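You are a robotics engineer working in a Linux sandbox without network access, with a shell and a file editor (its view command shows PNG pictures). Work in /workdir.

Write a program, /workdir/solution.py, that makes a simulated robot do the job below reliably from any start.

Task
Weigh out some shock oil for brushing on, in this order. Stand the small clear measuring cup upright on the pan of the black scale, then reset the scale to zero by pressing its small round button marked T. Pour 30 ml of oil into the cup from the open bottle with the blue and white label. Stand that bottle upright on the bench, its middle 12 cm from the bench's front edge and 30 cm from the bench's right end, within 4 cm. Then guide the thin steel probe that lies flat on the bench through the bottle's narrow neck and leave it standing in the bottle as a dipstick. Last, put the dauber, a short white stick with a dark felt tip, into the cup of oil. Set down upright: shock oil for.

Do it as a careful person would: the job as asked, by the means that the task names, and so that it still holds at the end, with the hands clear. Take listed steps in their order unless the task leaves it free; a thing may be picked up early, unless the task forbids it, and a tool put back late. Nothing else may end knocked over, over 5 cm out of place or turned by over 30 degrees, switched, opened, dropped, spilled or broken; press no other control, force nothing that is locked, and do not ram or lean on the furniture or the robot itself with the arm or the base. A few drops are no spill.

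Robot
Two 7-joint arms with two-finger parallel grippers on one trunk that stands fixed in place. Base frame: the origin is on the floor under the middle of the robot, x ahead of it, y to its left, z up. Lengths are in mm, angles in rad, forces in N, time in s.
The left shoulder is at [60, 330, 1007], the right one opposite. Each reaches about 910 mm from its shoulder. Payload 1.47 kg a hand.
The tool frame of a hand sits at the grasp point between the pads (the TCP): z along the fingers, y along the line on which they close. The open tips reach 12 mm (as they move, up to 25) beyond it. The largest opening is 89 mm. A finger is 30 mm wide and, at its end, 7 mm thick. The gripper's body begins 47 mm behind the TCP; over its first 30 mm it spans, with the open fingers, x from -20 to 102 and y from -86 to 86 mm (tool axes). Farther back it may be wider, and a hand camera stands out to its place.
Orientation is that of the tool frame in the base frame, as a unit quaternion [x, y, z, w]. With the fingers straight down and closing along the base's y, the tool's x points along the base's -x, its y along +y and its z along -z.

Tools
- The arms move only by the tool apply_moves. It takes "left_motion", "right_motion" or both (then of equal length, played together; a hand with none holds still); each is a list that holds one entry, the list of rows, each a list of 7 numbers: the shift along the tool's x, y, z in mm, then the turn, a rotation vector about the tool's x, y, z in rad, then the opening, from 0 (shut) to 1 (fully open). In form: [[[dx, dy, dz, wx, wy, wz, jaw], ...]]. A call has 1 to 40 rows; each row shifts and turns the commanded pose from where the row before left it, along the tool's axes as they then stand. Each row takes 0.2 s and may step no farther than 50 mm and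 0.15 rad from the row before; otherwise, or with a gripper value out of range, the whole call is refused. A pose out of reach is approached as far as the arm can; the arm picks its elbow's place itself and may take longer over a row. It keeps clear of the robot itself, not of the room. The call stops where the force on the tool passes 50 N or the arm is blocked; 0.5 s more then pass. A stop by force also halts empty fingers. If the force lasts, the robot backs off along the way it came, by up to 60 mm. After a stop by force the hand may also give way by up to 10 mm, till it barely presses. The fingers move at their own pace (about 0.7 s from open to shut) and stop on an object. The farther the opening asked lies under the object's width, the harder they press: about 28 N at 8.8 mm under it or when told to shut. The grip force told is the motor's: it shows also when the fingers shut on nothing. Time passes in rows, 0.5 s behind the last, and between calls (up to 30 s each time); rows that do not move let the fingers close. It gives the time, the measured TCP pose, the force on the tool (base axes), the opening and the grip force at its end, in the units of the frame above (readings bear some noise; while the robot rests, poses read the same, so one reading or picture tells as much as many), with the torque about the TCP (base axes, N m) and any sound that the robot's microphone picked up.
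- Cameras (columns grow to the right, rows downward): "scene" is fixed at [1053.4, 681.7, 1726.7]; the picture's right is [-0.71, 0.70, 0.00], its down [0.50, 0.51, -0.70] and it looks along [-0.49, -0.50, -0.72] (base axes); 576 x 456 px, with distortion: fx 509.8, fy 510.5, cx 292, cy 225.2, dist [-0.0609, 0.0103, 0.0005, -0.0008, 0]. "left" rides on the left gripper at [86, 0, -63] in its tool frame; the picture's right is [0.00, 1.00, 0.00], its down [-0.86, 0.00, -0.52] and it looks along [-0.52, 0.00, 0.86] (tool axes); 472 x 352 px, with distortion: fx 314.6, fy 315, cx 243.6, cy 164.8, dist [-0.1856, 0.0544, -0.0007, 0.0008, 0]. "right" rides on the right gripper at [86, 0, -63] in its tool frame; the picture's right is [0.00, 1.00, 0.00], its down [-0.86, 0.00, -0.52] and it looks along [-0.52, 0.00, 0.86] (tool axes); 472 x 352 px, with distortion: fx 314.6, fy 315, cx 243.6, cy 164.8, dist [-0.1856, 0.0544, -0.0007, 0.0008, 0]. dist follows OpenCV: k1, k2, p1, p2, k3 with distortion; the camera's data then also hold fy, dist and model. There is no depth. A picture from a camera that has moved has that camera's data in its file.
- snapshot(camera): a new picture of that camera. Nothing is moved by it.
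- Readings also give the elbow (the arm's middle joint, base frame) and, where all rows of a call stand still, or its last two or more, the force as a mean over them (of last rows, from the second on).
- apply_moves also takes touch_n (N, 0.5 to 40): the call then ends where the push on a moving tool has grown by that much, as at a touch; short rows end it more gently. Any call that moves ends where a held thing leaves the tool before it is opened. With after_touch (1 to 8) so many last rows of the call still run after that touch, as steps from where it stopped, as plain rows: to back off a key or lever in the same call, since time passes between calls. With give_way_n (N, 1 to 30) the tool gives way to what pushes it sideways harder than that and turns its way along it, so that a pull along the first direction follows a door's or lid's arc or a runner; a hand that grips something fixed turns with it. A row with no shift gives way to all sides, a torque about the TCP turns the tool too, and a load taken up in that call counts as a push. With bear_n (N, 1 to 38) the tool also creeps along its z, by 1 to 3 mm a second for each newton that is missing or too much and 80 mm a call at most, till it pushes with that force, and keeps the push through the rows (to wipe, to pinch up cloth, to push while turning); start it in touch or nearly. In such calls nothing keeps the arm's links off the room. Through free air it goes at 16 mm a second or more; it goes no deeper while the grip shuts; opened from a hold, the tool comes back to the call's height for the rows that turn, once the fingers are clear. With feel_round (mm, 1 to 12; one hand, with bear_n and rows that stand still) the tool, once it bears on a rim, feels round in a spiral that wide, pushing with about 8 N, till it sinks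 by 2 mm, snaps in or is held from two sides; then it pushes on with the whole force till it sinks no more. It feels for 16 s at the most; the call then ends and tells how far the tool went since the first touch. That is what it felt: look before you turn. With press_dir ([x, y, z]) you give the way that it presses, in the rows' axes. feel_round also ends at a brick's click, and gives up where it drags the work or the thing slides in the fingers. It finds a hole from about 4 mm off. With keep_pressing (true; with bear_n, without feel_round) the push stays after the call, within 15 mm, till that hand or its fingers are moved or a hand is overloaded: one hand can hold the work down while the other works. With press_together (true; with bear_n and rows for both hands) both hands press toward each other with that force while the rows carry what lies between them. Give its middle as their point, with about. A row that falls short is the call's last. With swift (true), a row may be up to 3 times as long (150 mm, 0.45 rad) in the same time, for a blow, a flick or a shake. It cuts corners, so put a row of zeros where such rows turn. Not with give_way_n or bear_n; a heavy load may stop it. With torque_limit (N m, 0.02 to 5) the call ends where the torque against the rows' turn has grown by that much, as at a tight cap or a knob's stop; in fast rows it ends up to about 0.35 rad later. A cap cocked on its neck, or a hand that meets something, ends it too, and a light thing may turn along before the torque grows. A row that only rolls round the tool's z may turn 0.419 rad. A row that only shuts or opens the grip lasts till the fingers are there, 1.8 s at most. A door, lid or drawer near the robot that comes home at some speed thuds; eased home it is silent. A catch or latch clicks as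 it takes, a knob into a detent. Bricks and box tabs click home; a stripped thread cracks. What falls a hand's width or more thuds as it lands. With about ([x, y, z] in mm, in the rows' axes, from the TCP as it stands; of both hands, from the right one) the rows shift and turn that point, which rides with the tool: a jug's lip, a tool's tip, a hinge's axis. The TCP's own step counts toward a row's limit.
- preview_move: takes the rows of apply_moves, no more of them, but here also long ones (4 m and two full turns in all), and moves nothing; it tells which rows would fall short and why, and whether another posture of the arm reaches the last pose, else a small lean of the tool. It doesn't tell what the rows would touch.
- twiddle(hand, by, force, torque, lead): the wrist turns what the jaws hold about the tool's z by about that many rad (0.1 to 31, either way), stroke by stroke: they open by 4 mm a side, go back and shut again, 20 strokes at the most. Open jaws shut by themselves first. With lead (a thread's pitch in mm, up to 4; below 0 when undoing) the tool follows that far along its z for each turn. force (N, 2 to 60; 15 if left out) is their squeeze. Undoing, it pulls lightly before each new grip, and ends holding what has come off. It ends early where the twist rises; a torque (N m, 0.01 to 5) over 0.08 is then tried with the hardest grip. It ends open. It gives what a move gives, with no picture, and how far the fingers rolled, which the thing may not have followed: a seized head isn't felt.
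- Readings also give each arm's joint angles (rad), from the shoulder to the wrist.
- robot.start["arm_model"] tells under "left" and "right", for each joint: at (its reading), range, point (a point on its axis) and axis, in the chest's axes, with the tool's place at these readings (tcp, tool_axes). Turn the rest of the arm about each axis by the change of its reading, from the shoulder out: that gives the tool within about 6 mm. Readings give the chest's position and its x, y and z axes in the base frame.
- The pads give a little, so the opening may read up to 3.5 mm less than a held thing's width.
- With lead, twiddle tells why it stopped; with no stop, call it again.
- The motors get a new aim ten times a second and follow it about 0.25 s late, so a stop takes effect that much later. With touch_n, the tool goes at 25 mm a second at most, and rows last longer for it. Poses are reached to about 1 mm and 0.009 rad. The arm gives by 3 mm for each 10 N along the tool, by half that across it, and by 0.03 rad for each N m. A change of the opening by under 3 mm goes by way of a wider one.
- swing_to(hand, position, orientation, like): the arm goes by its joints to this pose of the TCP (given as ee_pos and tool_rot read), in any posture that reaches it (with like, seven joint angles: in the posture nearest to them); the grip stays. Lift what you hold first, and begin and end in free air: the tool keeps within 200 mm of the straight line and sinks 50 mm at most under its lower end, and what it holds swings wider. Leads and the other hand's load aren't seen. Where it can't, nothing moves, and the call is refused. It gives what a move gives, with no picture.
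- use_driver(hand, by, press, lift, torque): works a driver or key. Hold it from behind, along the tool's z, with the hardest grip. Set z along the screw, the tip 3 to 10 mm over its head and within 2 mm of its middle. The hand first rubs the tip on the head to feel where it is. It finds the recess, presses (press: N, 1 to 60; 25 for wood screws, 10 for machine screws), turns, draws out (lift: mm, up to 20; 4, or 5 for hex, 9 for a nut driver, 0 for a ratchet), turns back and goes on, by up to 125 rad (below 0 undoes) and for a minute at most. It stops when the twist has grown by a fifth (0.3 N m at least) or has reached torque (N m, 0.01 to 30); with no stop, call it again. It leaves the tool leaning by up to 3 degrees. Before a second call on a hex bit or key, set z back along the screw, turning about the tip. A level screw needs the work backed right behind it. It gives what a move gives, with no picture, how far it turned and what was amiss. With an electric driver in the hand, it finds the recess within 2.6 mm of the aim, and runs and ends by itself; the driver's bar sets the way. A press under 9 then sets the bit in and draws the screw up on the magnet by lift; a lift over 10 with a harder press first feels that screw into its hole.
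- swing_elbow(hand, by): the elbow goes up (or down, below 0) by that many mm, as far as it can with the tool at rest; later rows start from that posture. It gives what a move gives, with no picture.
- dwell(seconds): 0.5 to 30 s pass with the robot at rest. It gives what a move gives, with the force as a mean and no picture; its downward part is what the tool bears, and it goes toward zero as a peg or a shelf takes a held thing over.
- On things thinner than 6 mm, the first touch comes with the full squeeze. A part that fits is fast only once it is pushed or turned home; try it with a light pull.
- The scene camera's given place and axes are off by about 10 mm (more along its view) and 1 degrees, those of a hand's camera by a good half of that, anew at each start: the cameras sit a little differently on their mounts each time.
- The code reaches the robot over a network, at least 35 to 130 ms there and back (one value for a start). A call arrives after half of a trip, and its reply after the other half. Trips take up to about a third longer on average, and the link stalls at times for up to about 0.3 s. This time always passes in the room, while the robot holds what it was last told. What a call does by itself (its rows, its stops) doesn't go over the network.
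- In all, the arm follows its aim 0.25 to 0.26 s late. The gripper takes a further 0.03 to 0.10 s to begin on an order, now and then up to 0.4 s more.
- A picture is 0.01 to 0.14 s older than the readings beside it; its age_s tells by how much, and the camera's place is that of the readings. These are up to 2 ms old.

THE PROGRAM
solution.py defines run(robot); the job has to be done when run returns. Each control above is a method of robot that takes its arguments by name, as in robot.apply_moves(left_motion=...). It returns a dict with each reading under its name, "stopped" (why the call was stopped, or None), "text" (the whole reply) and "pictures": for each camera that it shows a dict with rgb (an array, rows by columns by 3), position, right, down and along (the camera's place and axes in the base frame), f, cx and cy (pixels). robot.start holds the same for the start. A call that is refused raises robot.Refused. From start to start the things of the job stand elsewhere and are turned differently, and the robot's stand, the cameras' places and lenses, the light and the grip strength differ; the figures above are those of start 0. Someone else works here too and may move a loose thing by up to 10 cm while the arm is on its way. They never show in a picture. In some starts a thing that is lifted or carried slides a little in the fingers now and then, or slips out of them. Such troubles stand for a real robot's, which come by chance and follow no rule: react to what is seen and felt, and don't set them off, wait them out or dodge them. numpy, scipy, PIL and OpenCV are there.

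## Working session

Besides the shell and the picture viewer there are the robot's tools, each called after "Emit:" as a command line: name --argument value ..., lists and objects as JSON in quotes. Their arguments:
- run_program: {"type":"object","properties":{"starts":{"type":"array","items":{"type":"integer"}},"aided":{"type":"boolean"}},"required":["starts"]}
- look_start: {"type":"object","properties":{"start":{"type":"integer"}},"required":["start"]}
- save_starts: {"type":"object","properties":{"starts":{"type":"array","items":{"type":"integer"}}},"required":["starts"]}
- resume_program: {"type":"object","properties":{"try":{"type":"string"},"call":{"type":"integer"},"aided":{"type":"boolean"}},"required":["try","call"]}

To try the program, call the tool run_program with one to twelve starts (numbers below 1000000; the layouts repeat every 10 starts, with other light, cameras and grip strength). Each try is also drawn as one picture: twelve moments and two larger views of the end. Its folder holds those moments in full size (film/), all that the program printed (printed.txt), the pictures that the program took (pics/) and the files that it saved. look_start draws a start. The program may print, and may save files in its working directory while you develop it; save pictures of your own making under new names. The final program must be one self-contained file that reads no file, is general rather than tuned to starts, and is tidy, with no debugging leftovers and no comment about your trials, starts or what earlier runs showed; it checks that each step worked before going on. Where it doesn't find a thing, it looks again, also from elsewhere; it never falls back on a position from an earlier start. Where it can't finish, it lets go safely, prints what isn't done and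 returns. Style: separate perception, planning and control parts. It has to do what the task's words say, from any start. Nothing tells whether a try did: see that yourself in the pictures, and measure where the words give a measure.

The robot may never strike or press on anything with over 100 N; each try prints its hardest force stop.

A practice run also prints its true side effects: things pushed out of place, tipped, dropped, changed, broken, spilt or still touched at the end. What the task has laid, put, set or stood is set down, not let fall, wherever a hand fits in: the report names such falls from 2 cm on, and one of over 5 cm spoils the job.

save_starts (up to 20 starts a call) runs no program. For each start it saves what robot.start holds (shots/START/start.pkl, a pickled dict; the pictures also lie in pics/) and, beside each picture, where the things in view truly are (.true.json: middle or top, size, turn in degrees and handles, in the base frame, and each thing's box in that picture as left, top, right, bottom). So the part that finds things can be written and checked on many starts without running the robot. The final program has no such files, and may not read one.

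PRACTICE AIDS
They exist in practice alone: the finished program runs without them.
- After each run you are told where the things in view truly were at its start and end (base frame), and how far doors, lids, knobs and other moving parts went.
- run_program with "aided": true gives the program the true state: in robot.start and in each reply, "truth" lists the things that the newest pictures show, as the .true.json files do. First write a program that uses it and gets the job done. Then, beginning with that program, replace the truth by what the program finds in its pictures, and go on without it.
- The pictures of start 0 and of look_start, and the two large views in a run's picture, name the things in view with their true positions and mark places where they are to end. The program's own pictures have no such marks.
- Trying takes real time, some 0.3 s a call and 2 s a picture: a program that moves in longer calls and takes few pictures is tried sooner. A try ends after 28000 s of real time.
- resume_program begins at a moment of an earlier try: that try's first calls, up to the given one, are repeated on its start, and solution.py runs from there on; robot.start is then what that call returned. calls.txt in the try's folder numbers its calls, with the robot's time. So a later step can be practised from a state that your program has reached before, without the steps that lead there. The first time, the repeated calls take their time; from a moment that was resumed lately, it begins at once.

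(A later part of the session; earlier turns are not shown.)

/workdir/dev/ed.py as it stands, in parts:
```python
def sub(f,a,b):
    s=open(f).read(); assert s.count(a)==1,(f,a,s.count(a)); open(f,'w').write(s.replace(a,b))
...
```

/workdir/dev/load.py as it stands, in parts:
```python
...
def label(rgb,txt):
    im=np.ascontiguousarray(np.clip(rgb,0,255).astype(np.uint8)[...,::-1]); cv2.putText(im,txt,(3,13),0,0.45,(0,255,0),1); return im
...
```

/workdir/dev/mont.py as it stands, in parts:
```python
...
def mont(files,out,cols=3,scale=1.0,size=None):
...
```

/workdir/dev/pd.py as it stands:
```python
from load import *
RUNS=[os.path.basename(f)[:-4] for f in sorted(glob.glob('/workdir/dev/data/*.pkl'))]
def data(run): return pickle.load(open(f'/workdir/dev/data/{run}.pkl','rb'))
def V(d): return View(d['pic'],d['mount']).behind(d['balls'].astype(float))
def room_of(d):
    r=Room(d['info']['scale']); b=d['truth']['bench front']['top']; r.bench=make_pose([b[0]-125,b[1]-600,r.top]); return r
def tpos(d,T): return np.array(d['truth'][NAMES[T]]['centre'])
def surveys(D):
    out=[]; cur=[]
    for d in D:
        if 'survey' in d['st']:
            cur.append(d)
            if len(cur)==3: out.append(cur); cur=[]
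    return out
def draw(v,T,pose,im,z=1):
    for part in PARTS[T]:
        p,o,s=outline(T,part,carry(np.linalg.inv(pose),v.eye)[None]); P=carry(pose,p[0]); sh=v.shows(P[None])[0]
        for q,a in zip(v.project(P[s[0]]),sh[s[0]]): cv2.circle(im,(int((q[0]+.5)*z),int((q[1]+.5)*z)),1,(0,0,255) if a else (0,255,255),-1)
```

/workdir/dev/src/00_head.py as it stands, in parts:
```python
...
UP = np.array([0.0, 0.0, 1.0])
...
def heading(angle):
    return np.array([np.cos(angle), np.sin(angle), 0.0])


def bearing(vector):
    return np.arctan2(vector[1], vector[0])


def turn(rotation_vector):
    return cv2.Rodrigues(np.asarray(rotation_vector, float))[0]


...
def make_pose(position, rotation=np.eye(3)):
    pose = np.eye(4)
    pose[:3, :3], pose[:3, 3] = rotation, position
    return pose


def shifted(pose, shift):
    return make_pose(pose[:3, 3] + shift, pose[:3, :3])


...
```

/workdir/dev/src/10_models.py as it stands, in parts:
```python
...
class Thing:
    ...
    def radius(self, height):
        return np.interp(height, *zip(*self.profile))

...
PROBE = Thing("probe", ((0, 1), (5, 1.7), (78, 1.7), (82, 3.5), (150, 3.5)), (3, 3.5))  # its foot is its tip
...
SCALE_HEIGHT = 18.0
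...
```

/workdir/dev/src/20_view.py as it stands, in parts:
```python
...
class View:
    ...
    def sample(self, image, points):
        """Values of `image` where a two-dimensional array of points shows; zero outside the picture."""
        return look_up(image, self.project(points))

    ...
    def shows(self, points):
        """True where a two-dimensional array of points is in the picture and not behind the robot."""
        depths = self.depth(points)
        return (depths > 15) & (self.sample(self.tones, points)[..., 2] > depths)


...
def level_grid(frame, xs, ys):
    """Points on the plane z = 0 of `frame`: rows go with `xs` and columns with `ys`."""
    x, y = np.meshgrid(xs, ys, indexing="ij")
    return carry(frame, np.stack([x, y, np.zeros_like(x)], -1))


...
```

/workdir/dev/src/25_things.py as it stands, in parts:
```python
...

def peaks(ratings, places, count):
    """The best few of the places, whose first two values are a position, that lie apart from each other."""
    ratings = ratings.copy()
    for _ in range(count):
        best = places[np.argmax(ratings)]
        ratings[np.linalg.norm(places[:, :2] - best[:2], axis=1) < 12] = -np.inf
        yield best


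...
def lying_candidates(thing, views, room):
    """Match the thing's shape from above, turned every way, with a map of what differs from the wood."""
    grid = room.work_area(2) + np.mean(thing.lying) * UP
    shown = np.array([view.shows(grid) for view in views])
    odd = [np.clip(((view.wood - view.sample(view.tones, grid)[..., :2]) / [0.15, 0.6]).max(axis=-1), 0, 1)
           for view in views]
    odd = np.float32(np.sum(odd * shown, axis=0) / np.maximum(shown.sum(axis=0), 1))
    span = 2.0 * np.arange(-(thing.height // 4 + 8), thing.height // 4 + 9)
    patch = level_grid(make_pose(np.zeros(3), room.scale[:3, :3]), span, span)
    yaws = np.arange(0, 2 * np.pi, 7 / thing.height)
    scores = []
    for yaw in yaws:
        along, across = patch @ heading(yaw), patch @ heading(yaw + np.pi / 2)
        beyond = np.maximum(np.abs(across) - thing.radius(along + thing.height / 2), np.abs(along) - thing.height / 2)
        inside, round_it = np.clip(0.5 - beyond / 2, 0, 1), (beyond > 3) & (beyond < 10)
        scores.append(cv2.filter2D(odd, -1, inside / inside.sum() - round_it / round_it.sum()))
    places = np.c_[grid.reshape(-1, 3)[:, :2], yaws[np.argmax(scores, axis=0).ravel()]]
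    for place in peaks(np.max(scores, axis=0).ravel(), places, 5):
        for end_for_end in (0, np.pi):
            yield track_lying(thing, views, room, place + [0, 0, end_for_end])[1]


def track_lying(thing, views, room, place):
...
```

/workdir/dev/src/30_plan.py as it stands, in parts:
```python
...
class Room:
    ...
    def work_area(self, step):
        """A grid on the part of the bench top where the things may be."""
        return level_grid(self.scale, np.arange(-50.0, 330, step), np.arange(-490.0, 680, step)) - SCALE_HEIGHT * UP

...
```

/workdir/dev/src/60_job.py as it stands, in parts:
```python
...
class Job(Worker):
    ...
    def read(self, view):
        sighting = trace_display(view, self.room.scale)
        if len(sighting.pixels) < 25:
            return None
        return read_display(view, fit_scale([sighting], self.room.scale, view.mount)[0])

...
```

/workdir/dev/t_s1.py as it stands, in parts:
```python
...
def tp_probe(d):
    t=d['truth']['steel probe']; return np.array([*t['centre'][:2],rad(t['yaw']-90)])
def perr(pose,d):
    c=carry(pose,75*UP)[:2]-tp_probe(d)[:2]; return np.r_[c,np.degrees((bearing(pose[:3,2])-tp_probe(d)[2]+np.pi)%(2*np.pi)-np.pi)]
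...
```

```bash
cd /workdir/dev; cat src/50_skills.py src/60_job.py stub.py dbg.py load.py mkdata.py show.py ed.py
```

```text
# ======================================================================================
# Control: skills that join perception, planning and the arms
# ======================================================================================

CALIBRATION_LOOKS = (
    Look(0, 32, 290), Look(25, 35, 250, 50, (0.25, -0.2)), Look(-25, 35, 250, -50, (-0.25, -0.2)),
    Look(0, 8, 270, 0, (0.3, -0.35)), Look(0, 58, 245, 0, (0.0, 0.25)), Look(-35, 25, 260, 20, (-0.4, -0.25)),
    Look(35, 25, 260, -20, (0.4, -0.1)), Look(15, 15, 260, 35), Look(-15, 15, 260, -35))
SURVEY_LOOKS = (Look(0, 25, 340), Look(35, 15, 320), Look(-35, 35, 320))
SURVEY_PLACES = ((100, 440, 0), (100, 230, 0), (60, -330, 0))  # in the scale's frame
DISPLAY_CORNERS = np.array([[x, y, 0] for x in (-14, 14) for y in (-32, 0, 32)])


class Worker:
    """The robot at the bench."""

    def __init__(self, robot):
        self.robot = robot
        self.readings = dict(robot.start)
        self.arms = [Arm(robot, side, self.readings) for side in HANDS]
        self.room = None

    # ---- getting about

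    def other(self, arm):
        return self.arms[1 - self.arms.index(arm)]

    def nearest(self, point):
        return min(self.arms, key=lambda arm: np.linalg.norm(point - arm.chain.shoulder))

    def mover(self, arm):
        other = self.other(arm)
        resting = Mover(other.chain, self.room, None, other.gap, other.load, 0).balls(other.pose, other.joints)
        gap = arm.gap if arm.load else max(arm.gap, arm.opening)
        return Mover(arm.chain, self.room, Cloud(resting), gap, arm.load, self.room.clutter)

    def travel(self, arm, ways, purpose):
        """Go to the beginning of the first of `ways` that can be reached, and return that way."""
        for way in itertools.islice(ways, 12):
            legs = plan_travel(self.mover(arm), arm.joints, arm.aim, way)
            if legs and all(self.take_leg(arm, leg) for leg in legs):
                return way
        raise Trouble(f"the {arm.side} arm has no clear way to {purpose}")

    @staticmethod
    def take_leg(arm, leg):
        if isinstance(leg, Swing):
            return arm.swing(leg.pose, leg.joints)
        arm.move(*leg.corners, **({"step": 32, "angle": 0.1} if arm.load else {}))
        return True

    def park(self, arm):
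        outside = np.sign(arm.chain.shoulder[1]) * 50
        places = [[arm.chain.shoulder[0] + ahead, arm.chain.shoulder[1] + outside, self.room.top + 260]
                  for ahead in (360, 420)]
        mover = self.mover(arm)
        ways = (way for place in places for way in mover.easy_ways([make_pose(place, tool_axes(0, 1.0))], least=20))
        self.travel(arm, ways, "its rest")

    # ---- looking

    def view(self, arm):
        picture = self.robot.snapshot(camera=arm.side)["pictures"][arm.side]
        return View(picture, arm.mount).behind(np.vstack([each.balls() for each in self.arms]))

    def look(self, arm, target, wish, spread=np.zeros((1, 3)), **changes):
        arm.opening = FULL_GAP
        self.travel(arm, plan_looks(self.mover(arm).but(**changes), arm.camera, target, wish, spread), "a look")
        return self.view(arm)

    def find_scale(self):
        """Find the scale; its display, seen from several sides, also tells how each hand's camera really sits."""
        pictures = self.readings["pictures"]
        lowest_hand = min(arm.pose[2, 3] for arm in self.arms)
        sightings = (find_display(View(pictures[name]), (lowest_hand - 500, lowest_hand - 80))
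                     for name in ("right", "left", "scene"))
        sighting = next(filter(None, sightings), None)
        if sighting is None:
            raise Trouble("the scale was not found")
        self.room = Room(sighting.frame)
        for arm in self.arms:
            self.park(arm)
        frames = []
        for arm in reversed(self.arms):
            frames.append(self.calibrate(arm))
            if arm is not self.arms[0]:
                self.park(arm)
        self.room.scale = part_way(*frames, 0.5)

    def calibrate(self, arm):
        sightings = []
        for wish in CALIBRATION_LOOKS:
            height = self.room.scale[2, 3]
            sighting = find_display(self.look(arm, self.room.scale[:3, 3], wish), (height - 120, height + 80))
            sightings += [sighting] if sighting else []
            if len(sightings) >= 3:
                self.room.scale, mount, misfit = fit_scale(sightings, self.room.scale)
                if len(sightings) >= 6 and misfit < 0.6:
                    arm.mount = mount
                    return self.room.scale
        raise Trouble(f"the {arm.side} camera could not be checked against the scale")

    def survey(self):
        views = []
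        for place in SURVEY_PLACES:
            target = carry(self.room.scale, place)
            views.append(self.look(self.nearest(target), target, SURVEY_LOOKS[0]))
        self.room.bench = self.find_bench(views)
        for thing in (CUP, BOTTLE, DAUBER, PROBE):
            self.room.things[thing] = self.find(thing, views)
        self.room.clutter = CLUTTER_HEIGHT

    def track(self, thing, views):
        """Measure a thing anew near its last place; False if it is not there any more."""
        pose = self.refind(thing, views)
        if pose is not None:
            self.room.things[thing] = pose
        return pose is not None

    # ---- handling

    def pick(self, arm, thing, plan_onward):
        grip = GRIPS[thing]
        for _ in range(4):
            arm.opening = grip.gap
            way = self.travel(arm, plan_grasps(self.mover(arm), thing, plan_onward), f"the {thing.name}")
            if self.reach_for(arm, thing, *way.corners):
                break
            print("moved", thing.name)
            arm.move(way.corners[0])
            self.survey()
        else:
            raise Trouble(f"the {thing.name} was not where it was seen")
        if thing is PROBE:
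            if not arm.touch(-UP, 12):
                raise Trouble("the fingers did not meet the bench beside the probe")
            above_bench = shifted(arm.pose, 1.0 * UP)
            arm.move(above_bench)
            arm.trim(above_bench, 0.5)
        arm.set_opening(grip.opening)
        held = centred(np.linalg.inv(arm.pose) @ self.room.things.pop(thing))
        arm.load = Load(thing, held, arm.pose @ held)
        self.check_grip(arm)
        arm.move(shifted(arm.aim, LIFT * UP), step=15)
        self.check_load(arm)

    def check_load(self, arm, views=None):
        self.check_grip(arm)
        self.measure_load(arm, views or [self.view(arm)])
        grip = GRIPS[arm.load.thing]
        slid = np.linalg.norm(carry(arm.load.pose, grip.height * UP) - grip.pad)
        if slid > 3: print("slid", arm.load.thing.name, round(slid), round(self.readings["t"]))
        if slid > 14:
            raise Trouble(f"the {arm.load.thing.name} has slid in the fingers")

    def recover(self):
        """After a mishap: put down what is held, lift the hands, and look at everything anew."""
        for arm in self.arms:
            if arm.load and abs(arm.gap - GRIPS[arm.load.thing].width) > 4:
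                arm.load = None
                arm.set_opening(FULL_GAP * 0.9)
            if arm.load:
                self.put_back(arm)
            elif arm.pose[2, 3] < self.room.top + 130:
                arm.move(approach_start(arm.aim, self.room), step=20)
        for arm in self.arms:
            self.park(arm)
        self.survey()

    def put_back(self, arm):
        goal = arm.load.tool_pose(arm.load.origin)
        if np.linalg.norm((goal - arm.pose)[:2, 3]) > 15 or np.linalg.norm(turn_between(arm.pose, goal)) > 0.5:
            self.bring(arm, lambda mover: mover.easy_ways([shifted(goal, LIFT * UP)], least=4))
        self.lower(arm, goal, np.clip(arm.pose[2, 3] - goal[2, 3], 2, 8))
        self.let_go(arm)

    def reach_for(self, arm, thing, start, grasp):
        """Go down to `grasp` in stages, looking at each; False if the thing has left its place."""
        planned = carry(self.room.things[thing], GRIPS[thing].height * UP)
        if thing is PROBE:
            grasp = shifted(grasp, 5 * UP)
        for share in (0.55, 1, 1):
            if not self.track(thing, [self.view(arm)]):
                return False
            shift = carry(self.room.things[thing], GRIPS[thing].height * UP) - planned
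            if np.linalg.norm(shift) > 12:
                return False
            goal = shifted(part_way(start, grasp, share), shift)
            if share < 1:
                arm.move(goal, step=25)
            elif not arm.is_at(goal, 1.5):
                arm.move(goal, step=10, touch_n=6)
        return True

    def check_grip(self, arm):
        thing = arm.load.thing
        if abs(arm.gap - GRIPS[thing].width) > 4:
            raise Trouble(f"the {thing.name} is not in the fingers")

    def stand(self, arm, foot, gap=6.0):
        self.lower(arm, upright(arm.load, foot, tool_yaw(arm.aim)), gap)

    def lower(self, arm, goal, gap):
        """Lower the load by feel, from `gap` above the tool pose `goal`, until it rests."""
        arm.move(shifted(goal, gap * UP), step=10, touch_n=3)
        arm.trim(shifted(goal, gap * UP))
        if not arm.touch(-UP, gap + 10):
            raise Trouble(f"the {arm.load.thing.name} met nothing to stand on")
        self.check_grip(arm)

    def let_go(self, arm):
        thing, pose = arm.load.thing, arm.pose @ arm.load.pose
        arm.set_opening(GRIPS[thing].release)
        arm.load = None
        self.room.things[thing] = pose
        arm.move(withdrawn(arm.aim, self.room), step=15)

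    def bring(self, arm, plan):
        """Carry the load to the beginning of the best way that `plan` gives."""
        way = self.travel(arm, plan(self.mover(arm)), f"the place for the {arm.load.thing.name}")
        self.check_grip(arm)
        return way

# ======================================================================================
# The job
# ======================================================================================

OIL_GRAMS = 30 * 0.97            # 30 ml of silicone shock oil
BOTTLE_PLACE = (120, 300, 0)     # from the bench's front edge and from its right end


class Job(Worker):

    def stand_cup_on_pan(self):
        arm = self.nearest(self.room.things[CUP][:3, 3])
        pan = carry(self.room.scale, PAN)
        self.park(self.other(arm))
        plan = functools.partial(plan_set_downs, foot=pan, hover=30)
        self.pick(arm, CUP, plan)
        self.bring(arm, plan)
        self.check_load(arm)
        self.stand(arm, pan)
        self.let_go(arm)
        self.track(CUP, [self.view(arm)])
        self.park(arm)

    def reset_scale(self):
        button = carry(self.room.scale, TARE_BUTTON)
        arm = self.nearest(button)
        arm.opening = 0.0
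        way = self.travel(arm, plan_presses(self.mover(arm), button), "the tare button")
        self.view(arm)
        arm.move(way.corners[1], step=20)
        arm.trim(way.corners[1])
        arm.touch(-UP, 12, force=5)
        arm.move(way.corners[0], step=20)
        view = self.look(arm, self.room.scale[:3, 3], DISPLAY_LOOK, DISPLAY_CORNERS)
        self.track(CUP, [view])
        if self.read(view) != 0:
            raise Trouble("the scale does not show zero")

    def read(self, view):
        sighting = trace_display(view, self.room.scale)
        if len(sighting.pixels) < 25:
            return None
        return read_display(view, fit_scale([sighting], self.room.scale, view.mount)[0])

    def pour_oil(self):
        arm = self.nearest(self.room.things[BOTTLE][:3, 3])
        watcher = self.other(arm)
        self.park(watcher)
        self.pick(arm, BOTTLE, plan_pours)
        way = self.bring(arm, plan_pours)
        pour = way.pour
        swept = Cloud(self.mover(arm).swept(arm.joints, way.corners))
        self.look(watcher, self.room.scale[:3, 3], DISPLAY_LOOK, DISPLAY_CORNERS, other=swept)
        self.check_load(arm)
        cup = self.room.things[CUP]
        tilt = 60.0
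        self.view(watcher)
        arm.move(*pour.sweep(arm.load, cup, 0, tilt)[1:])
        self.check_load(arm, [self.view(arm), self.view(watcher)])
        history = []
        while tilt < pour.STEEPEST:
            grams = self.read(self.view(watcher))
            if grams is None:
                raise Trouble("the display cannot be read")
            history.append(grams)
            if grams + 1.2 >= OIL_GRAMS:
                break
            tilt += 2.0 if grams == 0 and tilt < 72 else 1.0 if grams < 15 else 0.6
            arm.play([pour.pose(arm.load, cup, tilt)])
            if len(history) % 6 == 0:
                self.view(arm)
        arm.move(*pour.sweep(arm.load, cup, tilt, 0, 6)[1:])
        self.check_load(arm)
        print("poured", history[-4:], round(tilt), self.read(self.view(watcher)))
        self.park(watcher)

    def stand_bottle(self):
        place = carry(self.room.bench, BOTTLE_PLACE)
        plan = functools.partial(plan_set_downs, foot=place, hover=45)
        arm = next((arm for arm in self.arms if arm.load), None)
        if arm is None:
            arm = self.nearest(self.room.things[BOTTLE][:3, 3])
            self.pick(arm, BOTTLE, plan)
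        self.bring(arm, plan)
        self.check_load(arm)
        self.stand(arm, place)
        self.let_go(arm)
        self.track(BOTTLE, [self.view(arm)])
        self.park(arm)

    def stand_probe_in_bottle(self):
        arm = self.nearest(self.room.things[PROBE][:3, 3])
        watcher = self.other(arm)
        floor = self.room.things[BOTTLE][:3, 3] + 3 * UP
        plan = functools.partial(plan_set_downs, foot=floor, hover=125, into=(BOTTLE,))
        self.pick(arm, PROBE, plan)
        self.bring(arm, plan)
        spread = np.outer([-30, 0, 50], UP)
        views = [self.look(watcher, floor + 110 * UP, wish, spread, skip=(BOTTLE,)) for wish in NECK_LOOKS]
        self.track(BOTTLE, views)
        self.check_load(arm, views)
        floor = self.room.things[BOTTLE][:3, 3] + 3 * UP
        for height in (103, 75):
            goal = upright(arm.load, floor + height * UP, tool_yaw(arm.aim))
            arm.move(goal, step=4, touch_n=2.5)
            arm.trim(goal)
            self.view(watcher)
        self.stand(arm, floor, 8)
        self.view(watcher)
        self.let_go(arm)
        self.view(watcher)
        self.park(arm)

    def put_dauber_in_cup(self):
        arm = self.nearest(self.room.things[DAUBER][:3, 3])
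        watcher = self.other(arm)
        floor = self.room.things[CUP][:3, 3] + 2 * UP
        plan = functools.partial(plan_set_downs, foot=floor, hover=70, into=(CUP,))
        self.pick(arm, DAUBER, plan)
        self.bring(arm, plan)
        views = [self.look(watcher, floor + 50 * UP, CUP_LOOK, np.outer([-40, 0, 50], UP), skip=(CUP,)), self.view(arm)]
        self.track(CUP, views)
        self.check_load(arm, views)
        self.stand(arm, self.room.things[CUP][:3, 3] + 2 * UP)
        self.view(watcher)
        self.let_go(arm)
        self.view(arm)
        self.view(watcher)

    def clear_hands(self):
        for arm in self.arms:
            self.park(arm)


DISPLAY_LOOK = Look(15, 20, 210, 0, (0.0, 0.08))
NECK_LOOKS = (Look(-15, 25, 200), Look(35, 25, 200))
CUP_LOOK = Look(15, 10, 230)


def run(robot):
    job = Job(robot)
    for step in (job.find_scale, job.survey, job.stand_cup_on_pan, job.reset_scale, job.pour_oil, job.stand_bottle,
                 job.stand_probe_in_bottle, job.put_dauber_in_cup, job.clear_hands):
        for attempt in range(3):
            try:
                step()
                break
            except Trouble as trouble:
                print(step.__name__, trouble, round(job.readings["t"]))
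                if attempt == 2:
                    return
                job.recover()

def true_pose(self,thing):
    t=self.robot.truth[NAMES[thing]]; c=np.array(t['centre'])
    if thing is PROBE:
        d=heading(rad(t['yaw']+90)); return make_pose(np.array([*c[:2],863.5])+75*d,turn(np.cross(UP,-d)*np.pi/2))
    return make_pose(self.room.grounded(c))
Worker.find=lambda self,thing,views: true_pose(self,thing)
Worker.refind=lambda self,thing,views: true_pose(self,thing)
def _ml(self,arm,views):
    L=arm.load; t=self.robot.truth[NAMES[L.thing]]; c=carry(np.linalg.inv(arm.pose),t['centre'])
    L.pose=make_pose(c*[1,0,1]-L.pose[:3,2]*L.thing.height/2,L.pose[:3,:3])
    tilt=np.degrees(np.arccos(np.clip((arm.pose@L.pose)[2,2],-1,1)))
    if abs(tilt-t['tilt'])>3: print('turned',L.thing.name,round(tilt),t['tilt'])
Worker.measure_load=_ml
def _fb(self,views):
    b=self.robot.truth['bench front']['top']; return make_pose([b[0]-125,b[1]-600,self.room.top])
Worker.find_bench=_fb

import pickle, time, sys, traceback
np.set_printoptions(precision=1,suppress=True,linewidth=200)
rad=np.radians
NAMES={CUP:'measuring cup',BOTTLE:'shock oil bottle',DAUBER:'felt dauber',PROBE:'steel probe'}
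class Spy:
    """logs every call"""
    def __init__(s,robot):
        s._r=robot; s.start=robot.start; s.Refused=robot.Refused; s.log=[('start',None,{},robot.start,{})]; s.truth={}; s.t=0; s.job=None
        s._take(robot.start)
    def _take(s,r):
        for t in r.get('truth',[]): s.truth[t['name']]=t
        s.t=r.get('t',s.t)
    def __getattr__(s,name):
        f=getattr(s._r,name)
        def g(**k):
            try: r=f(**k)
            except s.Refused as e: print('  [%d] refused'%len(s.log),name,np.round(s.job.readings[k.get('hand','left')+'_joint angles'],2).tolist(),np.round(k.get('like',0),2).tolist()); raise
            s._take(r); fr=sys._getframe(1); st=[]
            while fr is not None and fr.f_code.co_name!='run': st.append(fr.f_code.co_name); fr=fr.f_back
            j=s.job; info={}
            if name=='snapshot' and j is not None and j.room is not None:
                info=dict(mount={a.side:a.mount for a in j.arms},scale=j.room.scale,things={t.name:p for t,p in j.room.things.items()},
                  load={a.side:(a.load.thing.name,a.load.pose) for a in j.arms if a.load},pose={a.side:a.pose for a in j.arms},gap={a.side:a.gap for a in j.arms},joints={a.side:a.joints for a in j.arms})
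            q=dict(r)
            if 'pictures' in q: q['pictures']={c:{**p,'rgb':cv2.imencode('.png',p['rgb'])[1]} for c,p in q['pictures'].items()}
            s.log.append((name,'/'.join(st[::-1]),{a:b for a,b in k.items() if 'motion' not in a},q,info))
            if r.get('stopped') and not ('touch' in st): print('  [%d] %s stopped: %s'%(len(s.log)-1,'/'.join(st[::-1]),r['stopped'][:110]))
            if r.get('heard') and 'reset_scale' not in st: print('  [%d]'%(len(s.log)-1),'heard',r['heard'])
            return r
        return g
    def save(s):
        pickle.dump(s.log,open('log.pkl','wb'))
_run=run; _init=Worker.__init__
def _init2(self,robot):
    _init(self,robot); robot.job=self
Worker.__init__=_init2
def run(robot):
    spy=Spy(robot)
    try: _run(spy)
    except Exception: print(traceback.format_exc()[-700:])
    finally: spy.save(); print('t',round(spy.t),'calls',len(spy.log))
import glob,pickle,json,time,os
for _f in sorted(glob.glob('/workdir/dev/src/*.py')): exec(compile(open(_f).read(),_f,'exec'))
from mont import mont
np.set_printoptions(precision=2,suppress=True,linewidth=200)
rad=np.radians
def start(s): return pickle.load(open(f'/workdir/shots/{s}/start.pkl','rb'))
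def truth0(s):
    th={}
    for c in ('scene','left','right'):
        for t in json.load(open(f'/workdir/shots/{s}/pics/000_{c}.true.json'))['things']: th[t['name']]=t
    return th
def truth_room(s):
    th=truth0(s%10)
    r=Room(); b=th['bench front']['top']; r.bench=make_pose([b[0]-125,b[1]-600,860])
    r.scale=make_pose(np.array(th['kitchen scale pan']['top'])-PAN)
    for T,n in ((CUP,'measuring cup'),(BOTTLE,'shock oil bottle'),(DAUBER,'felt dauber')): r.things[T]=make_pose([*th[n]['centre'][:2],860])
    r.things[PROBE]=make_pose(np.array(th['steel probe']['centre'])+[75,0,-0.5],turn([0,-np.pi/2,0]))
    return r
def getlog(run):
    a,_,b=str(run).partition('.'); d=glob.glob(f'/workdir/runs/{int(a):03d}_'+(f'start{b}' if b else '*'))[0]
    log=pickle.load(open(d+'/log.pkl','rb'))
    for e in log[1:]:
        for p in e[3].get('pictures',{}).values(): p['rgb']=cv2.imdecode(p['rgb'],1)
    return log
def shots(run,has=''):
    for i,(n,st,k,r,info) in enumerate(getlog(run)):
        if n=='snapshot' and has in st:
            c=k['camera']; yield i,st,c,r['pictures'][c],info,{t['name']:t for t in r.get('truth',[])}
def label(rgb,txt):
    im=np.ascontiguousarray(np.clip(rgb,0,255).astype(np.uint8)[...,::-1]); cv2.putText(im,txt,(3,13),0,0.45,(0,255,0),1); return im
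TH={t.name:t for t in (CUP,BOTTLE,DAUBER,PROBE)}
NAMES={CUP:'measuring cup',BOTTLE:'shock oil bottle',DAUBER:'felt dauber',PROBE:'steel probe'}
def rebuild(log,i):
    class R: start=log[0][3]
    w=Job(R); info=None
    for e in log[1:i+1]:
        if e[0]!='snapshot': w.readings.update(e[3])
        elif e[4]: info=e[4]
    w.room=Room(info['scale']); w.room.clutter=20; w.room.things={TH[n]:p for n,p in info['things'].items()}
    b=[t for t in log[0][3].get('truth',[]) if t['name']=='bench front']
    w.room.bench=make_pose(info['scale'][:3,3]+[-54.5,-500,-18])
    for a in w.arms:
        a.aim=a.pose; a.mount=info['mount'][a.side]; a.opening=a.gap
        if a.side in info['load']: n,p=info['load'][a.side][:2]; a.load=Load(TH[n],p,None)
    return w
def yp(p): return (round(np.degrees(tool_yaw(p))),round(np.degrees(np.arcsin(-p[2,2]))))
from load import *
import sys
def dataset(run):
    log=getlog(run); b=log[0][3]; chest=make_pose(b["chest position"], np.array(b["chest axes"]).T); C={h:Chain(b['arm_model'][h],chest) for h in HANDS}
    T={t['name']:t for t in b.get('truth',[])}; out=[]
    for i,(n,st,k,r,info) in enumerate(log):
        if i: T.update({t['name']:t for t in r.get('truth',[])})
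        if n=='snapshot' and info and 'calibrate' not in st:
            c=k['camera']; balls=[]
            for h in HANDS:
                hb=hand_balls(round(info['gap'][h])); balls+=[np.c_[carry(info['pose'][h],hb[:,:3]),hb[:,3]],C[h].balls(info['joints'][h])]
            if st.startswith('pour_oil/view') and c=='right' and i%7: continue
            out.append(dict(run=run,i=i,st=st,cam=c,pic=r['pictures'][c],mount=info['mount'][c],balls=np.vstack(balls).astype(np.float32),info=info,
                truth={n:dict(T[n]) for n in list(NAMES.values())+['bench front'] if n in T},seen=[t['name'] for t in r.get('truth',[])]))
    return out
os.makedirs('data',exist_ok=True)
for run in sys.argv[1:]:
    d=dataset(run); pickle.dump(d,open(f'data/{run}.pkl','wb')); print(run,len(d))
from load import *
import sys
run=sys.argv[1]; has=sys.argv[2]; sl=slice(*[int(a) if a else None for a in sys.argv[3].split(':')]) if len(sys.argv)>3 else slice(None)
ims=[label(p['rgb'],f'{i} {c} {st[-40:]}') for i,st,c,p,info,T in shots(run,has)][sl]
cols=int(sys.argv[4]) if len(sys.argv)>4 else 4
mont(ims,'../tmp/m.png',cols,size=(1760//cols,int(1760//cols*352/472)))
def sub(f,a,b):
    s=open(f).read(); assert s.count(a)==1,(f,a,s.count(a)); open(f,'w').write(s.replace(a,b))
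def between(f,a,b,new):
    s=open(f).read(); i=s.index(a); j=s.index(b,i) if b else len(s); open(f,'w').write(s[:i]+new+s[j:])
```

```bash
cd /workdir/dev; cat mont.py; cat > t_v.py <<'E'
from pd import *
ims=[]
for run in ['11.6','12.4','9.1','12.16']:
    S=surveys(data(run))[0]
    for d in S: ims.append(label(d['pic']['rgb'],run))
mont(ims,'../tmp/m.png',3,size=(590,440))
E
python3 t_v.py
```

```text
import sys,cv2,numpy as np,glob,os
def mont(files,out,cols=3,scale=1.0,size=None):
    ims=[]
    for f in files:
        im=cv2.imread(f) if isinstance(f,str) else f.copy()
        if size is None: size=(int(im.shape[1]*scale),int(im.shape[0]*scale))
        im=cv2.resize(im,size,interpolation=cv2.INTER_CUBIC if size[0]>im.shape[1] else cv2.INTER_AREA)
        if isinstance(f,str): cv2.putText(im,os.path.basename(f)[:-4],(4,14),0,0.5,(0,255,0),1)
        ims.append(im)
    while len(ims)%cols: ims.append(np.zeros_like(ims[0]))
    cv2.imwrite(out,np.vstack([np.hstack(ims[i:i+cols]) for i in range(0,len(ims),cols)]))
if __name__=='__main__':
    mont(sys.argv[4:],sys.argv[1],int(sys.argv[2]),float(sys.argv[3]))
```

View /workdir/tmp/m.png

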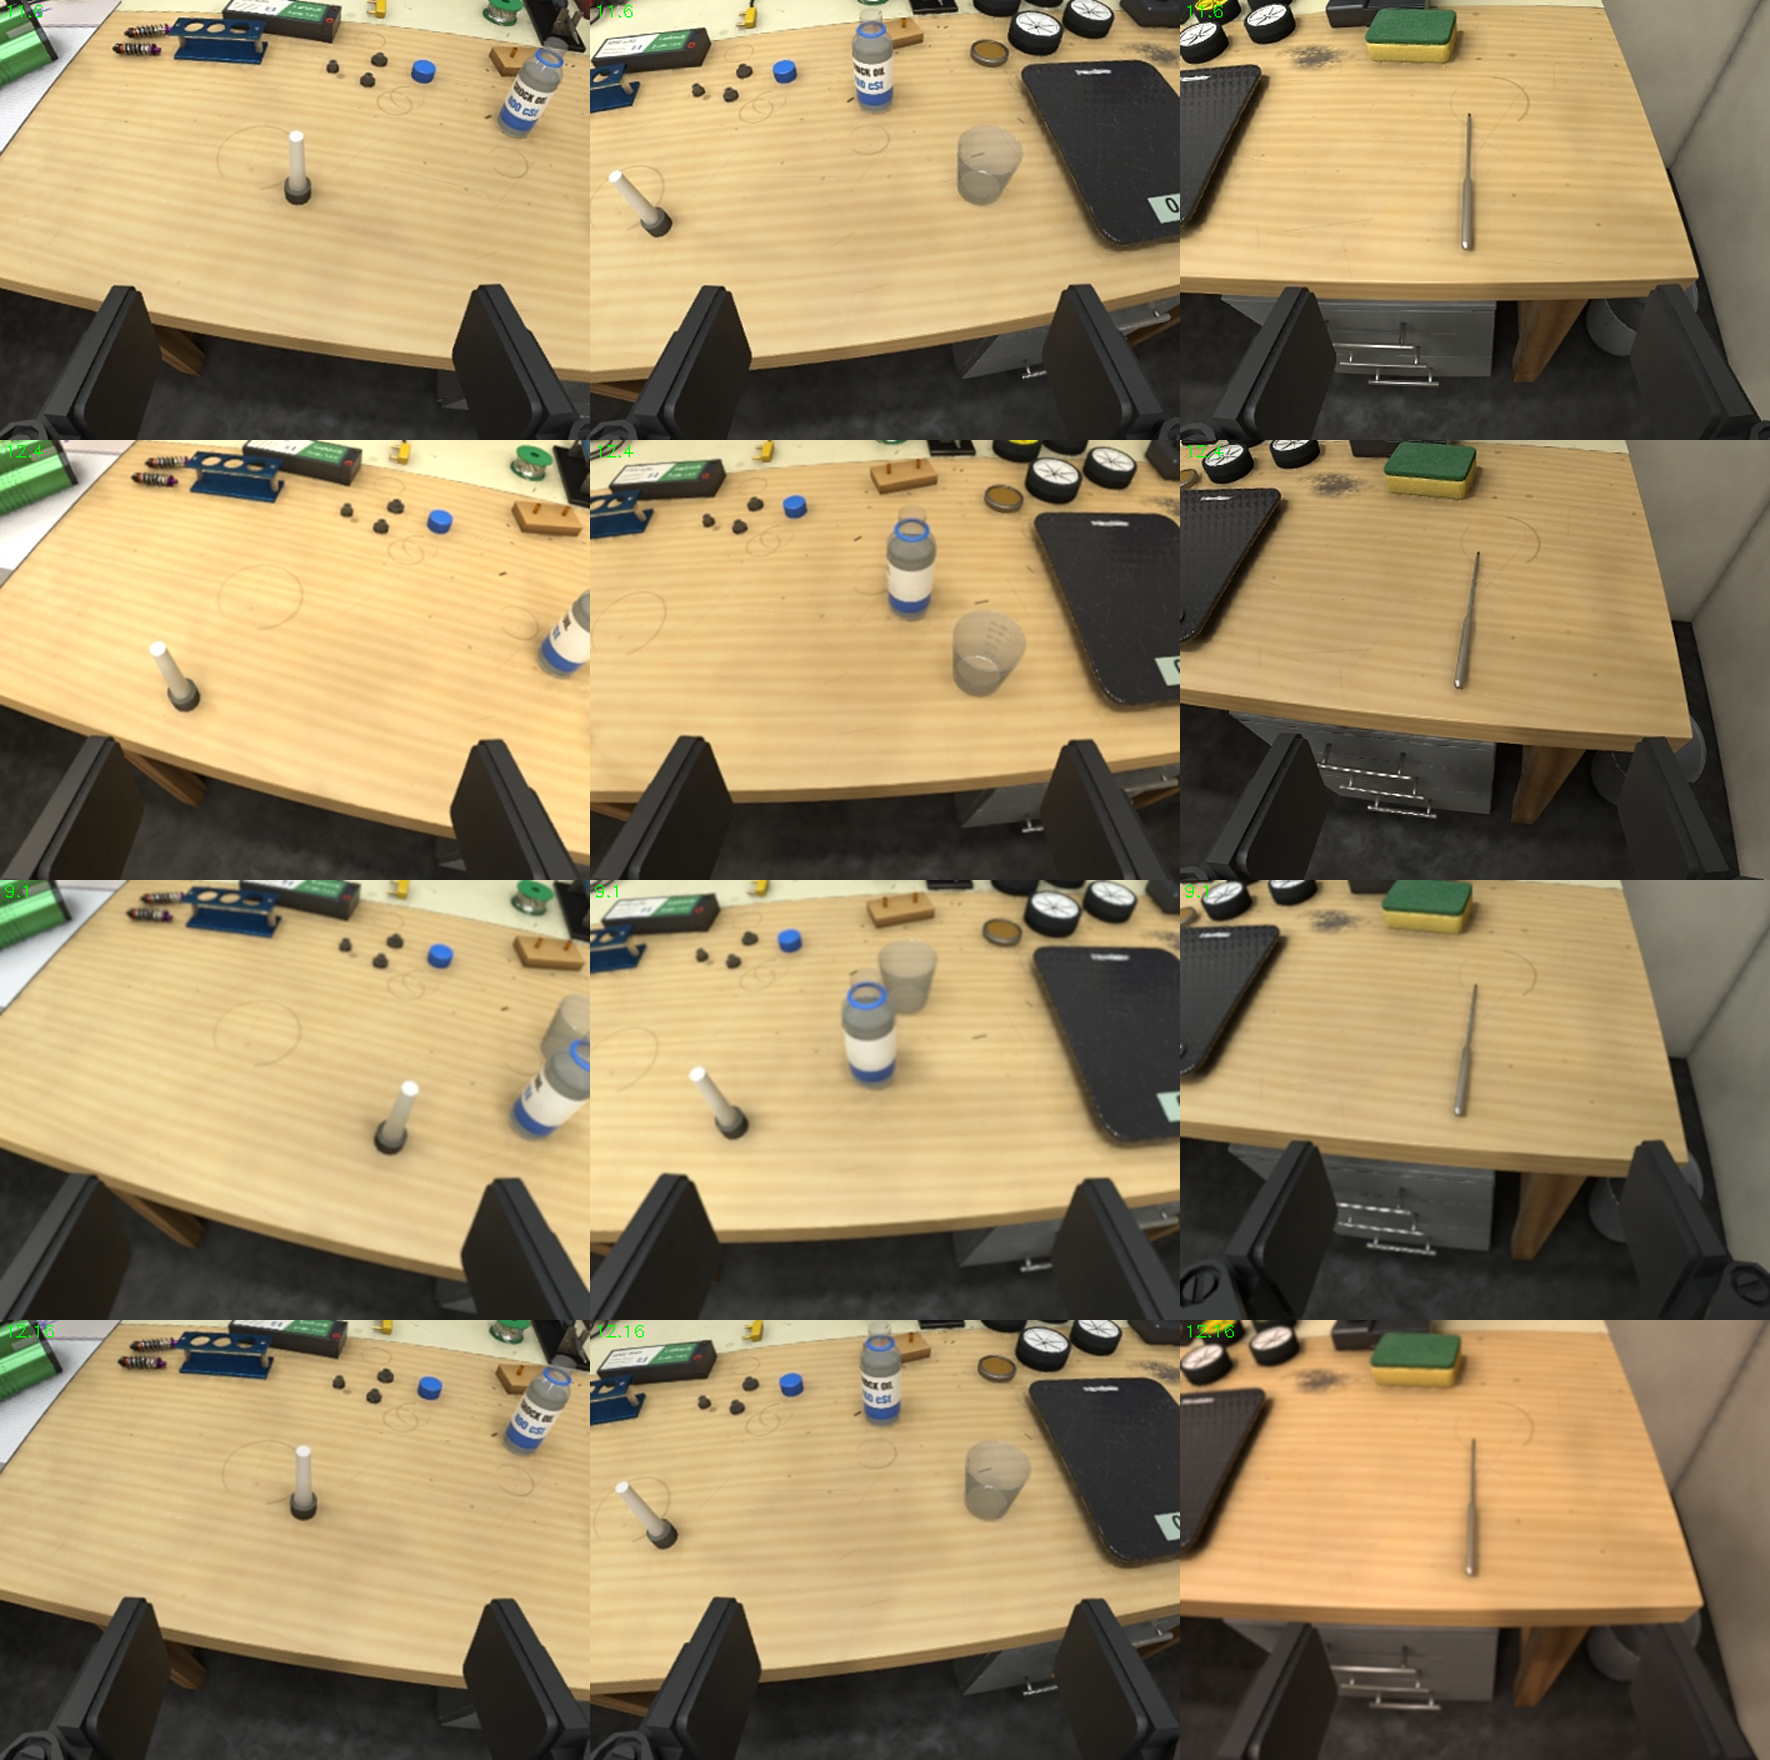

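```bash
cd /workdir/dev; cat > t_s6.py <<'E'
from t_s1 import *
def cands(thing, views, room, w):
    grid = room.work_area(2) + np.mean(thing.lying) * UP
    shown = np.array([view.shows(grid) for view in views])
    odd = [np.clip(((view.wood - view.sample(view.tones, grid)[..., :2]) / [0.15, 0.6]).max(axis=-1), 0, 1)
           for view in views]
    odd = np.float32(np.sum(odd * shown, axis=0) / np.maximum(shown.sum(axis=0), 1))
    unseen=np.float32(~shown.any(axis=0))
    span = 2.0 * np.arange(-(thing.height // 4 + 8), thing.height // 4 + 9)
    patch = level_grid(make_pose(np.zeros(3), room.scale[:3, :3]), span, span)
    yaws = np.arange(0, 2 * np.pi, 7 / thing.height)
    scores = []
    for yaw in yaws:
        along, across = patch @ heading(yaw), patch @ heading(yaw + np.pi / 2)
        beyond = np.maximum(np.abs(across) - thing.radius(along + thing.height / 2), np.abs(along) - thing.height / 2)
        inside, round_it = np.clip(0.5 - beyond / 2, 0, 1), (beyond > 3) & (beyond < 10)
        scores.append(cv2.filter2D(odd, -1, inside / inside.sum() - w*round_it / round_it.sum()))
    places = np.c_[grid.reshape(-1, 3)[:, :2], yaws[np.argmax(scores, axis=0).ravel()]]
    sc=np.max(scores,axis=0).ravel()
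    out=[]
    for place in peaks(sc, places, 40):
        if all(np.linalg.norm(place[:2]-q[:2])>70 for _,q in out): out.append((sc[np.all(places==place,axis=1)][0],place))
    return out[:3],odd
for run in RUNS:
    S=surveys(data(run))[0]; views=[V(d) for d in S]; room=room_of(S[0]); tp=tp_probe(S[-1])
    t=time.time(); out,odd=cands(PROBE,views,room,2)
    print(run,round(time.time()-t,1),[(round(s,2),(p[:2]-tp[:2]).round().tolist(),round(np.degrees((p[2]-tp[2]+np.pi)%(2*np.pi)-np.pi))) for s,p in out],end=' ')
    p=out[0][1]; print([(round(r,2),perr(q,S[-1]).round(1).tolist()) for r,q in (track_lying(PROBE,views,room,p+[0,0,e]) for e in (0,np.pi))])
cv2.imwrite('../tmp/m.png',cv2.resize(odd[::-1,::-1]*255,None,fx=2,fy=2))
E
python3 t_s6.py
```

```text
11.2 7.7 [(np.float32(0.61), [286.0, 998.0], 90), (np.float32(0.6), [286.0, 650.0], 90), (np.float32(0.57), [-2.0, 0.0], -1)] [(np.float64(0.35), [290.3, 992.5, 91.2]), (np.float64(0.34), [287.3, 988.8, -92.5])]
11.6 8.8 [(np.float32(0.71), [288.0, 997.0], 90), (np.float32(0.7), [287.0, 657.0], 90), (np.float32(0.6), [-2.0, -3.0], 2)] [(np.float64(0.34), [288.3, 976.3, 92.6]), (np.float64(0.32), [282.7, 993.6, -86.8])]
12.16 8.2 [(np.float32(0.54), [-3.0, 0.0], -1), (np.float32(0.4), [-83.0, 0.0], -180), (np.float32(0.34), [286.0, 650.0], 90)] [(np.float64(0.4), [-2.6, 0.7, 0.0]), (np.float64(0.38), [-3.0, -0.0, -179.1])]
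12.3 8.5 [(np.float32(0.63), [286.0, 636.0], 90), (np.float32(0.55), [3.0, -0.0], 2), (np.float32(0.43), [286.0, 998.0], 90)] [(np.float64(0.35), [283.1, 616.0, 87.2]), (np.float64(0.37), [288.8, 639.6, -94.0])]
12.4 8.7 [(np.float32(0.63), [-2.0, 0.0], 2), (np.float32(0.62), [285.0, 633.0], -89), (np.float32(0.6), [286.0, -161.0], -89)] [(np.float64(0.47), [-1.7, 0.4, -0.2]), (np.float64(0.41), [-2.1, -1.1, -179.6])]
12.5 8.8 [(np.float32(0.6), [-2.0, 0.0], 2), (np.float32(0.34), [-82.0, 0.0], -180), (np.float32(0.32), [286.0, -170.0], 90)] [(np.float64(0.45), [-1.5, -0.3, 0.1]), (np.float64(0.4), [-2.6, -1.5, -179.6])]
12.7 8.6 [(np.float32(0.73), [286.0, 998.0], 90), (np.float32(0.65), [286.0, 640.0], 90), (np.float32(0.61), [-4.0, -0.0], 2)] [(np.float64(0.31), [286.4, 978.0, 92.9]), (np.float64(0.3), [281.9, 988.5, -87.4])]
12.8 7.8 [(np.float32(0.59), [-3.0, 0.0], 2), (np.float32(0.42), [285.0, -170.0], 90), (np.float32(0.39), [285.0, -66.0], 90)] [(np.float64(0.45), [-1.9, -0.7, -0.2]), (np.float64(0.4), [-2.3, -1.8, -179.6])]
8 8.4 [(np.float32(0.5), [1.0, 2.0], -1), (np.float32(0.47), [288.0, 648.0], 90), (np.float32(0.31), [77.0, 0.0], -1)] [(np.float64(0.44), [0.7, 0.6, 0.0]), (np.float64(0.41), [2.2, -0.1, -179.7])]
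9.0 7.9 [(np.float32(0.69), [288.0, 654.0], 90), (np.float32(0.56), [288.0, 998.0], 90), (np.float32(0.51), [-1.0, 2.0], -1)] [(np.float64(0.33), [289.8, 657.2, 93.2]), (np.float64(0.37), [290.9, 637.7, -94.0])]
9.1 8.2 [(np.float32(0.61), [-3.0, 0.0], 2), (np.float32(0.54), [286.0, 618.0], -89), (np.float32(0.54), [285.0, -170.0], 90)] [(np.float64(0.42), [0.0, 0.2, -0.2]), (np.float64(0.39), [-2.6, -1.0, -179.3])][ WARN:0@95.585] global loadsave.cpp:1063 imwrite_ Unsupported depth image for selected encoder is fallbacked to CV_8U.
```

```bash
cd /workdir/dev; python3 - <<'E'
from ed import *
f='src/25_things.py'
sub(f,'''        scores.append(cv2.filter2D(odd, -1, inside / inside.sum() - round_it / round_it.sum()))
''','''        shape = np.float32(inside / inside.sum() - 2 * round_it / round_it.sum())
        scores.append(cv2.filter2D(odd, -1, shape, borderType=cv2.BORDER_REPLICATE))
''')
sub(f,'''    for place in peaks(np.max(scores, axis=0).ravel(), places, 5):
        for end_for_end in (0, np.pi):
            yield track_lying(thing, views, room, place + [0, 0, end_for_end])[1]
''','''    for place in peaks(np.max(scores, axis=0).ravel(), places, 3, thing.height):
        yield track_lying(thing, views, room, place)[1]
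''')
sub(f,'def peaks(ratings, places, count):','def peaks(ratings, places, count, apart=12):')
sub(f,'axis=1) < 12] = -np.inf','axis=1) < apart] = -np.inf')
E
sed -i 's/^  for run in RUNS:\n    for d in data//' t_s1.py; python3 - <<'E'
s=open('/workdir/dev/t_s1.py').read()
s=s[:s.rindex('  for run in RUNS:')]
open('/workdir/dev/t_s1.py','w').write(s)
E
python3 t_s1.py
```

```text
11.2  bottle 0.43 1.3 | 0.00 5s  dauber 0.44 0.8 | 0.18 3s  cup 0.46 3.3 | 0.26 3s  probe 0.43 1.9[-1.89 -0.22  0.29] | -0.05 8s  dauber  | -0.08 4s  cup  | -0.03 3s
11.6  bottle 0.45 1.4 | 0.00 4s  dauber 0.43 1.1 | 0.16 3s  cup 0.49 0.7 | 0.14 2s  probe 0.46 2.3[ 0.43 -2.28  0.1 ] | 0.16 9s  dauber  | -0.05 4s  cup  | 0.04 3s
12.16  bottle 0.45 0.6 | -0.02 4s  dauber 0.45 0.2 | 0.17 2s  cup 0.46 1.7 | 0.24 2s  probe 0.37 2.7[-2.58  0.7   0.  ] | -0.01 8s  dauber  | -0.07 4s  cup  | 0.03 2s
12.3  bottle 0.43 0.9 | 0.00 4s  dauber 0.41 0.6 | 0.19 3s  cup 0.43 0.5 | 0.15 3s  probe 0.42 0.9[0.86 0.35 0.1 ] | 0.00 9s  dauber  | -0.02 4s  cup  | -0.05 3s
12.4  bottle 0.41 1.1 | 0.00 5s  dauber 0.41 1.2 | 0.18 3s  cup 0.50 1.6 | 0.19 2s  probe 0.46 1.8[-1.74  0.44 -0.19] | 0.32 8s  dauber  | -0.05 4s  cup  | 0.02 3s
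12.5  bottle 0.45 1.2 | 0.00 5s  dauber 0.45 1.7 | 0.17 3s  cup 0.47 2.8 | 0.27 3s  probe 0.40 1.5[-1.47 -0.35  0.1 ] | -0.00 8s  dauber  | 0.04 4s  cup  | 0.04 2s
12.7  bottle 0.42 0.3 | 0.00 5s  dauber 0.40 0.7 | 0.13 3s  cup 0.40 2.2 | 0.17 3s  probe 0.42 2.6[-2.58 -0.44  0.1 ] | 0.17 8s  dauber  | -0.07 3s  cup  | -0.04 3s
12.8  bottle 0.44 0.4 | 0.00 5s  dauber 0.50 0.9 | 0.13 3s  cup 0.49 0.8 | 0.19 2s  probe 0.45 2.0[-1.88 -0.7  -0.19] | -0.04 9s  dauber  | -0.07 4s  cup  | 0.02 3s
8  bottle 0.37 1.0 | 0.00 4s  dauber 0.49 1.1 | 0.20 3s  cup 0.46 3.2 | 0.20 2s  probe 0.43 0.9[0.69 0.61 0.  ] | 0.01 9s  dauber  | -0.04 4s  cup -0.01 3.8 | -0.07 3s
9.0  bottle 0.37 0.8 | 0.00 5s  dauber 0.48 0.6 | 0.17 3s  cup 0.44 2.6 | 0.23 2s  probe 0.43 1.4[0.5  1.34 0.  ] | 0.01 8s  dauber  | -0.07 3s  cup -0.01 4.8 | -0.06 3s
9.1  bottle 0.38 0.5 | 0.00 4s  dauber 0.47 0.5 | 0.22 3s  cup 0.42 0.5 | 0.21 3s  probe 0.39 0.2[ 0.03  0.17 -0.19] | -0.05 9s  dauber  | -0.06 4s  cup -0.02 7.5 | 0.01! 3s
```

```bash
cd /workdir/dev; sed -i 's/np.arange(-50.0, 330, step)/np.arange(-50.0, 306, step)/' src/30_plan.py
cat > src/24_bench.py <<'E'


# ======================================================================================
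# Perception: the bench
# ======================================================================================

def find_bench(view, room):
    """The frame at the front right corner of the bench top (x inwards, y to the left), or None."""
    grid = level_grid(room.scale, np.arange(-200.0, 240, 2), np.arange(-800.0, -100, 2)) - SCALE_HEIGHT * UP
    shown = view.shows(grid)
    woody = shown & np.all(view.sample(view.tones, grid)[..., :2] > view.wood - [0.17, 0.7], axis=-1)
    labels, _ = ndimage.label(ndimage.binary_opening(woody, iterations=3))
    top = labels == np.argmax(np.bincount(labels.ravel(), weights=labels.ravel() > 0))
    front = first_along(top, shown, grid)
    end = first_along(top.T, shown.T, grid.transpose(1, 0, 2))
    if len(front) < 50 or len(end) < 30:
        return None
    yaws = bearing(room.scale[:3, 0]) + np.radians(np.arange(-15, 15, 0.2))
    offsets = [front @ heading(yaw) for yaw in yaws]
    axes = turn(yaws[np.argmax([np.sum(np.abs(each - np.median(each)) < 2) for each in offsets])] * UP)
    sides = front @ axes[:, 0], end @ axes[:, 1]
    if any(np.median(np.abs(side - np.median(side))) > 4 for side in sides):
        return None
    corner = make_pose(axes @ [*map(np.median, sides), room.top], axes)
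    inwards = np.arange(0.0, 40)  # the first stretch may be the bench's front face, which is darker than its top
    strip = level_grid(corner, inwards, np.arange(100.0, 300, 4))
    profile = np.median(view.sample(view.tones, strip)[..., 1], axis=1)
    return shifted(corner, inwards[np.argmax(profile > np.median(profile[-12:]) - 0.1)] * axes[:, 0])


def first_along(mask, shown, grid):
    """The points where `mask` begins in each column, if the stretch before them is in sight."""
    rows, columns = mask.argmax(axis=0), np.arange(mask.shape[1])
    return grid[rows, columns][(rows >= 5) & shown[rows - 5, columns]]
E
cat > t_b.py <<'E'
from pd import *
for run in RUNS:
    for S in surveys(data(run)):
        d=S[-1]; room=room_of(d); b=find_bench(V(d),room)
        print(run, None if b is None else (b[:3,3]-room.bench[:3,3],round(np.degrees(bearing(b[:3,0])),1)), [find_bench(V(e),room) is None for e in S[:2]])
E
python3 t_b.py
```

```text
11.2 (array([-3.97,  1.63,  0.  ]), np.float64(0.2)) [True, True]
11.2 (array([-3.98,  1.63,  0.  ]), np.float64(0.2)) [True, True]
11.2 (array([-3.9 ,  1.63,  0.  ]), np.float64(0.2)) [True, True]
11.6 (array([-5.39, -0.08,  0.  ]), np.float64(-0.3)) [True, True]
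11.6 (array([-5.41, -0.03,  0.  ]), np.float64(-0.3)) [True, True]
11.6 (array([-6.42, -0.04,  0.  ]), np.float64(-0.3)) [True, True]
12.16 (array([-4.59,  1.43,  0.  ]), np.float64(0.3)) [True, True]
12.16 (array([-1.26, -1.14,  0.  ]), np.float64(1.3)) [True, True]
12.16 (array([-4.83,  1.92,  0.  ]), np.float64(0.1)) [True, True]
12.16 (array([-4.83,  1.91,  0.  ]), np.float64(0.1)) [True, True]
12.3 (array([-1.65,  1.39,  0.  ]), np.float64(0.3)) [True, True]
12.3 (array([-1.66,  1.39,  0.  ]), np.float64(0.3)) [True, True]
12.3 (array([-1.49,  1.38,  0.  ]), np.float64(0.3)) [True, True]
12.4 (array([-7.3 ,  3.51,  0.  ]), np.float64(-0.4)) [True, True]
12.5 (array([-4.4 ,  0.66,  0.  ]), np.float64(0.5)) [True, True]
12.7 (array([-4.9 ,  0.97,  0.  ]), np.float64(0.4)) [True, True]
12.7 (array([-5.11,  1.46,  0.  ]), np.float64(0.2)) [True, True]
12.7 (array([-5.12,  1.46,  0.  ]), np.float64(0.2)) [True, True]
12.8 (array([-5.26,  1.11,  0.  ]), np.float64(0.2)) [True, True]
12.8 (array([-6.42,  2.09,  0.  ]), np.float64(-0.4)) [True, True]
8 (array([-6.05,  4.58,  0.  ]), np.float64(-0.8)) [True, True]
9.0 (array([-6.46,  5.55,  0.  ]), np.float64(-0.9)) [True, True]
9.0 (array([-2.51,  1.65,  0.  ]), np.float64(0.1)) [True, True]
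9.1 (array([-5.86,  1.7 ,  0.  ]), np.float64(0.1)) [True, True]
```

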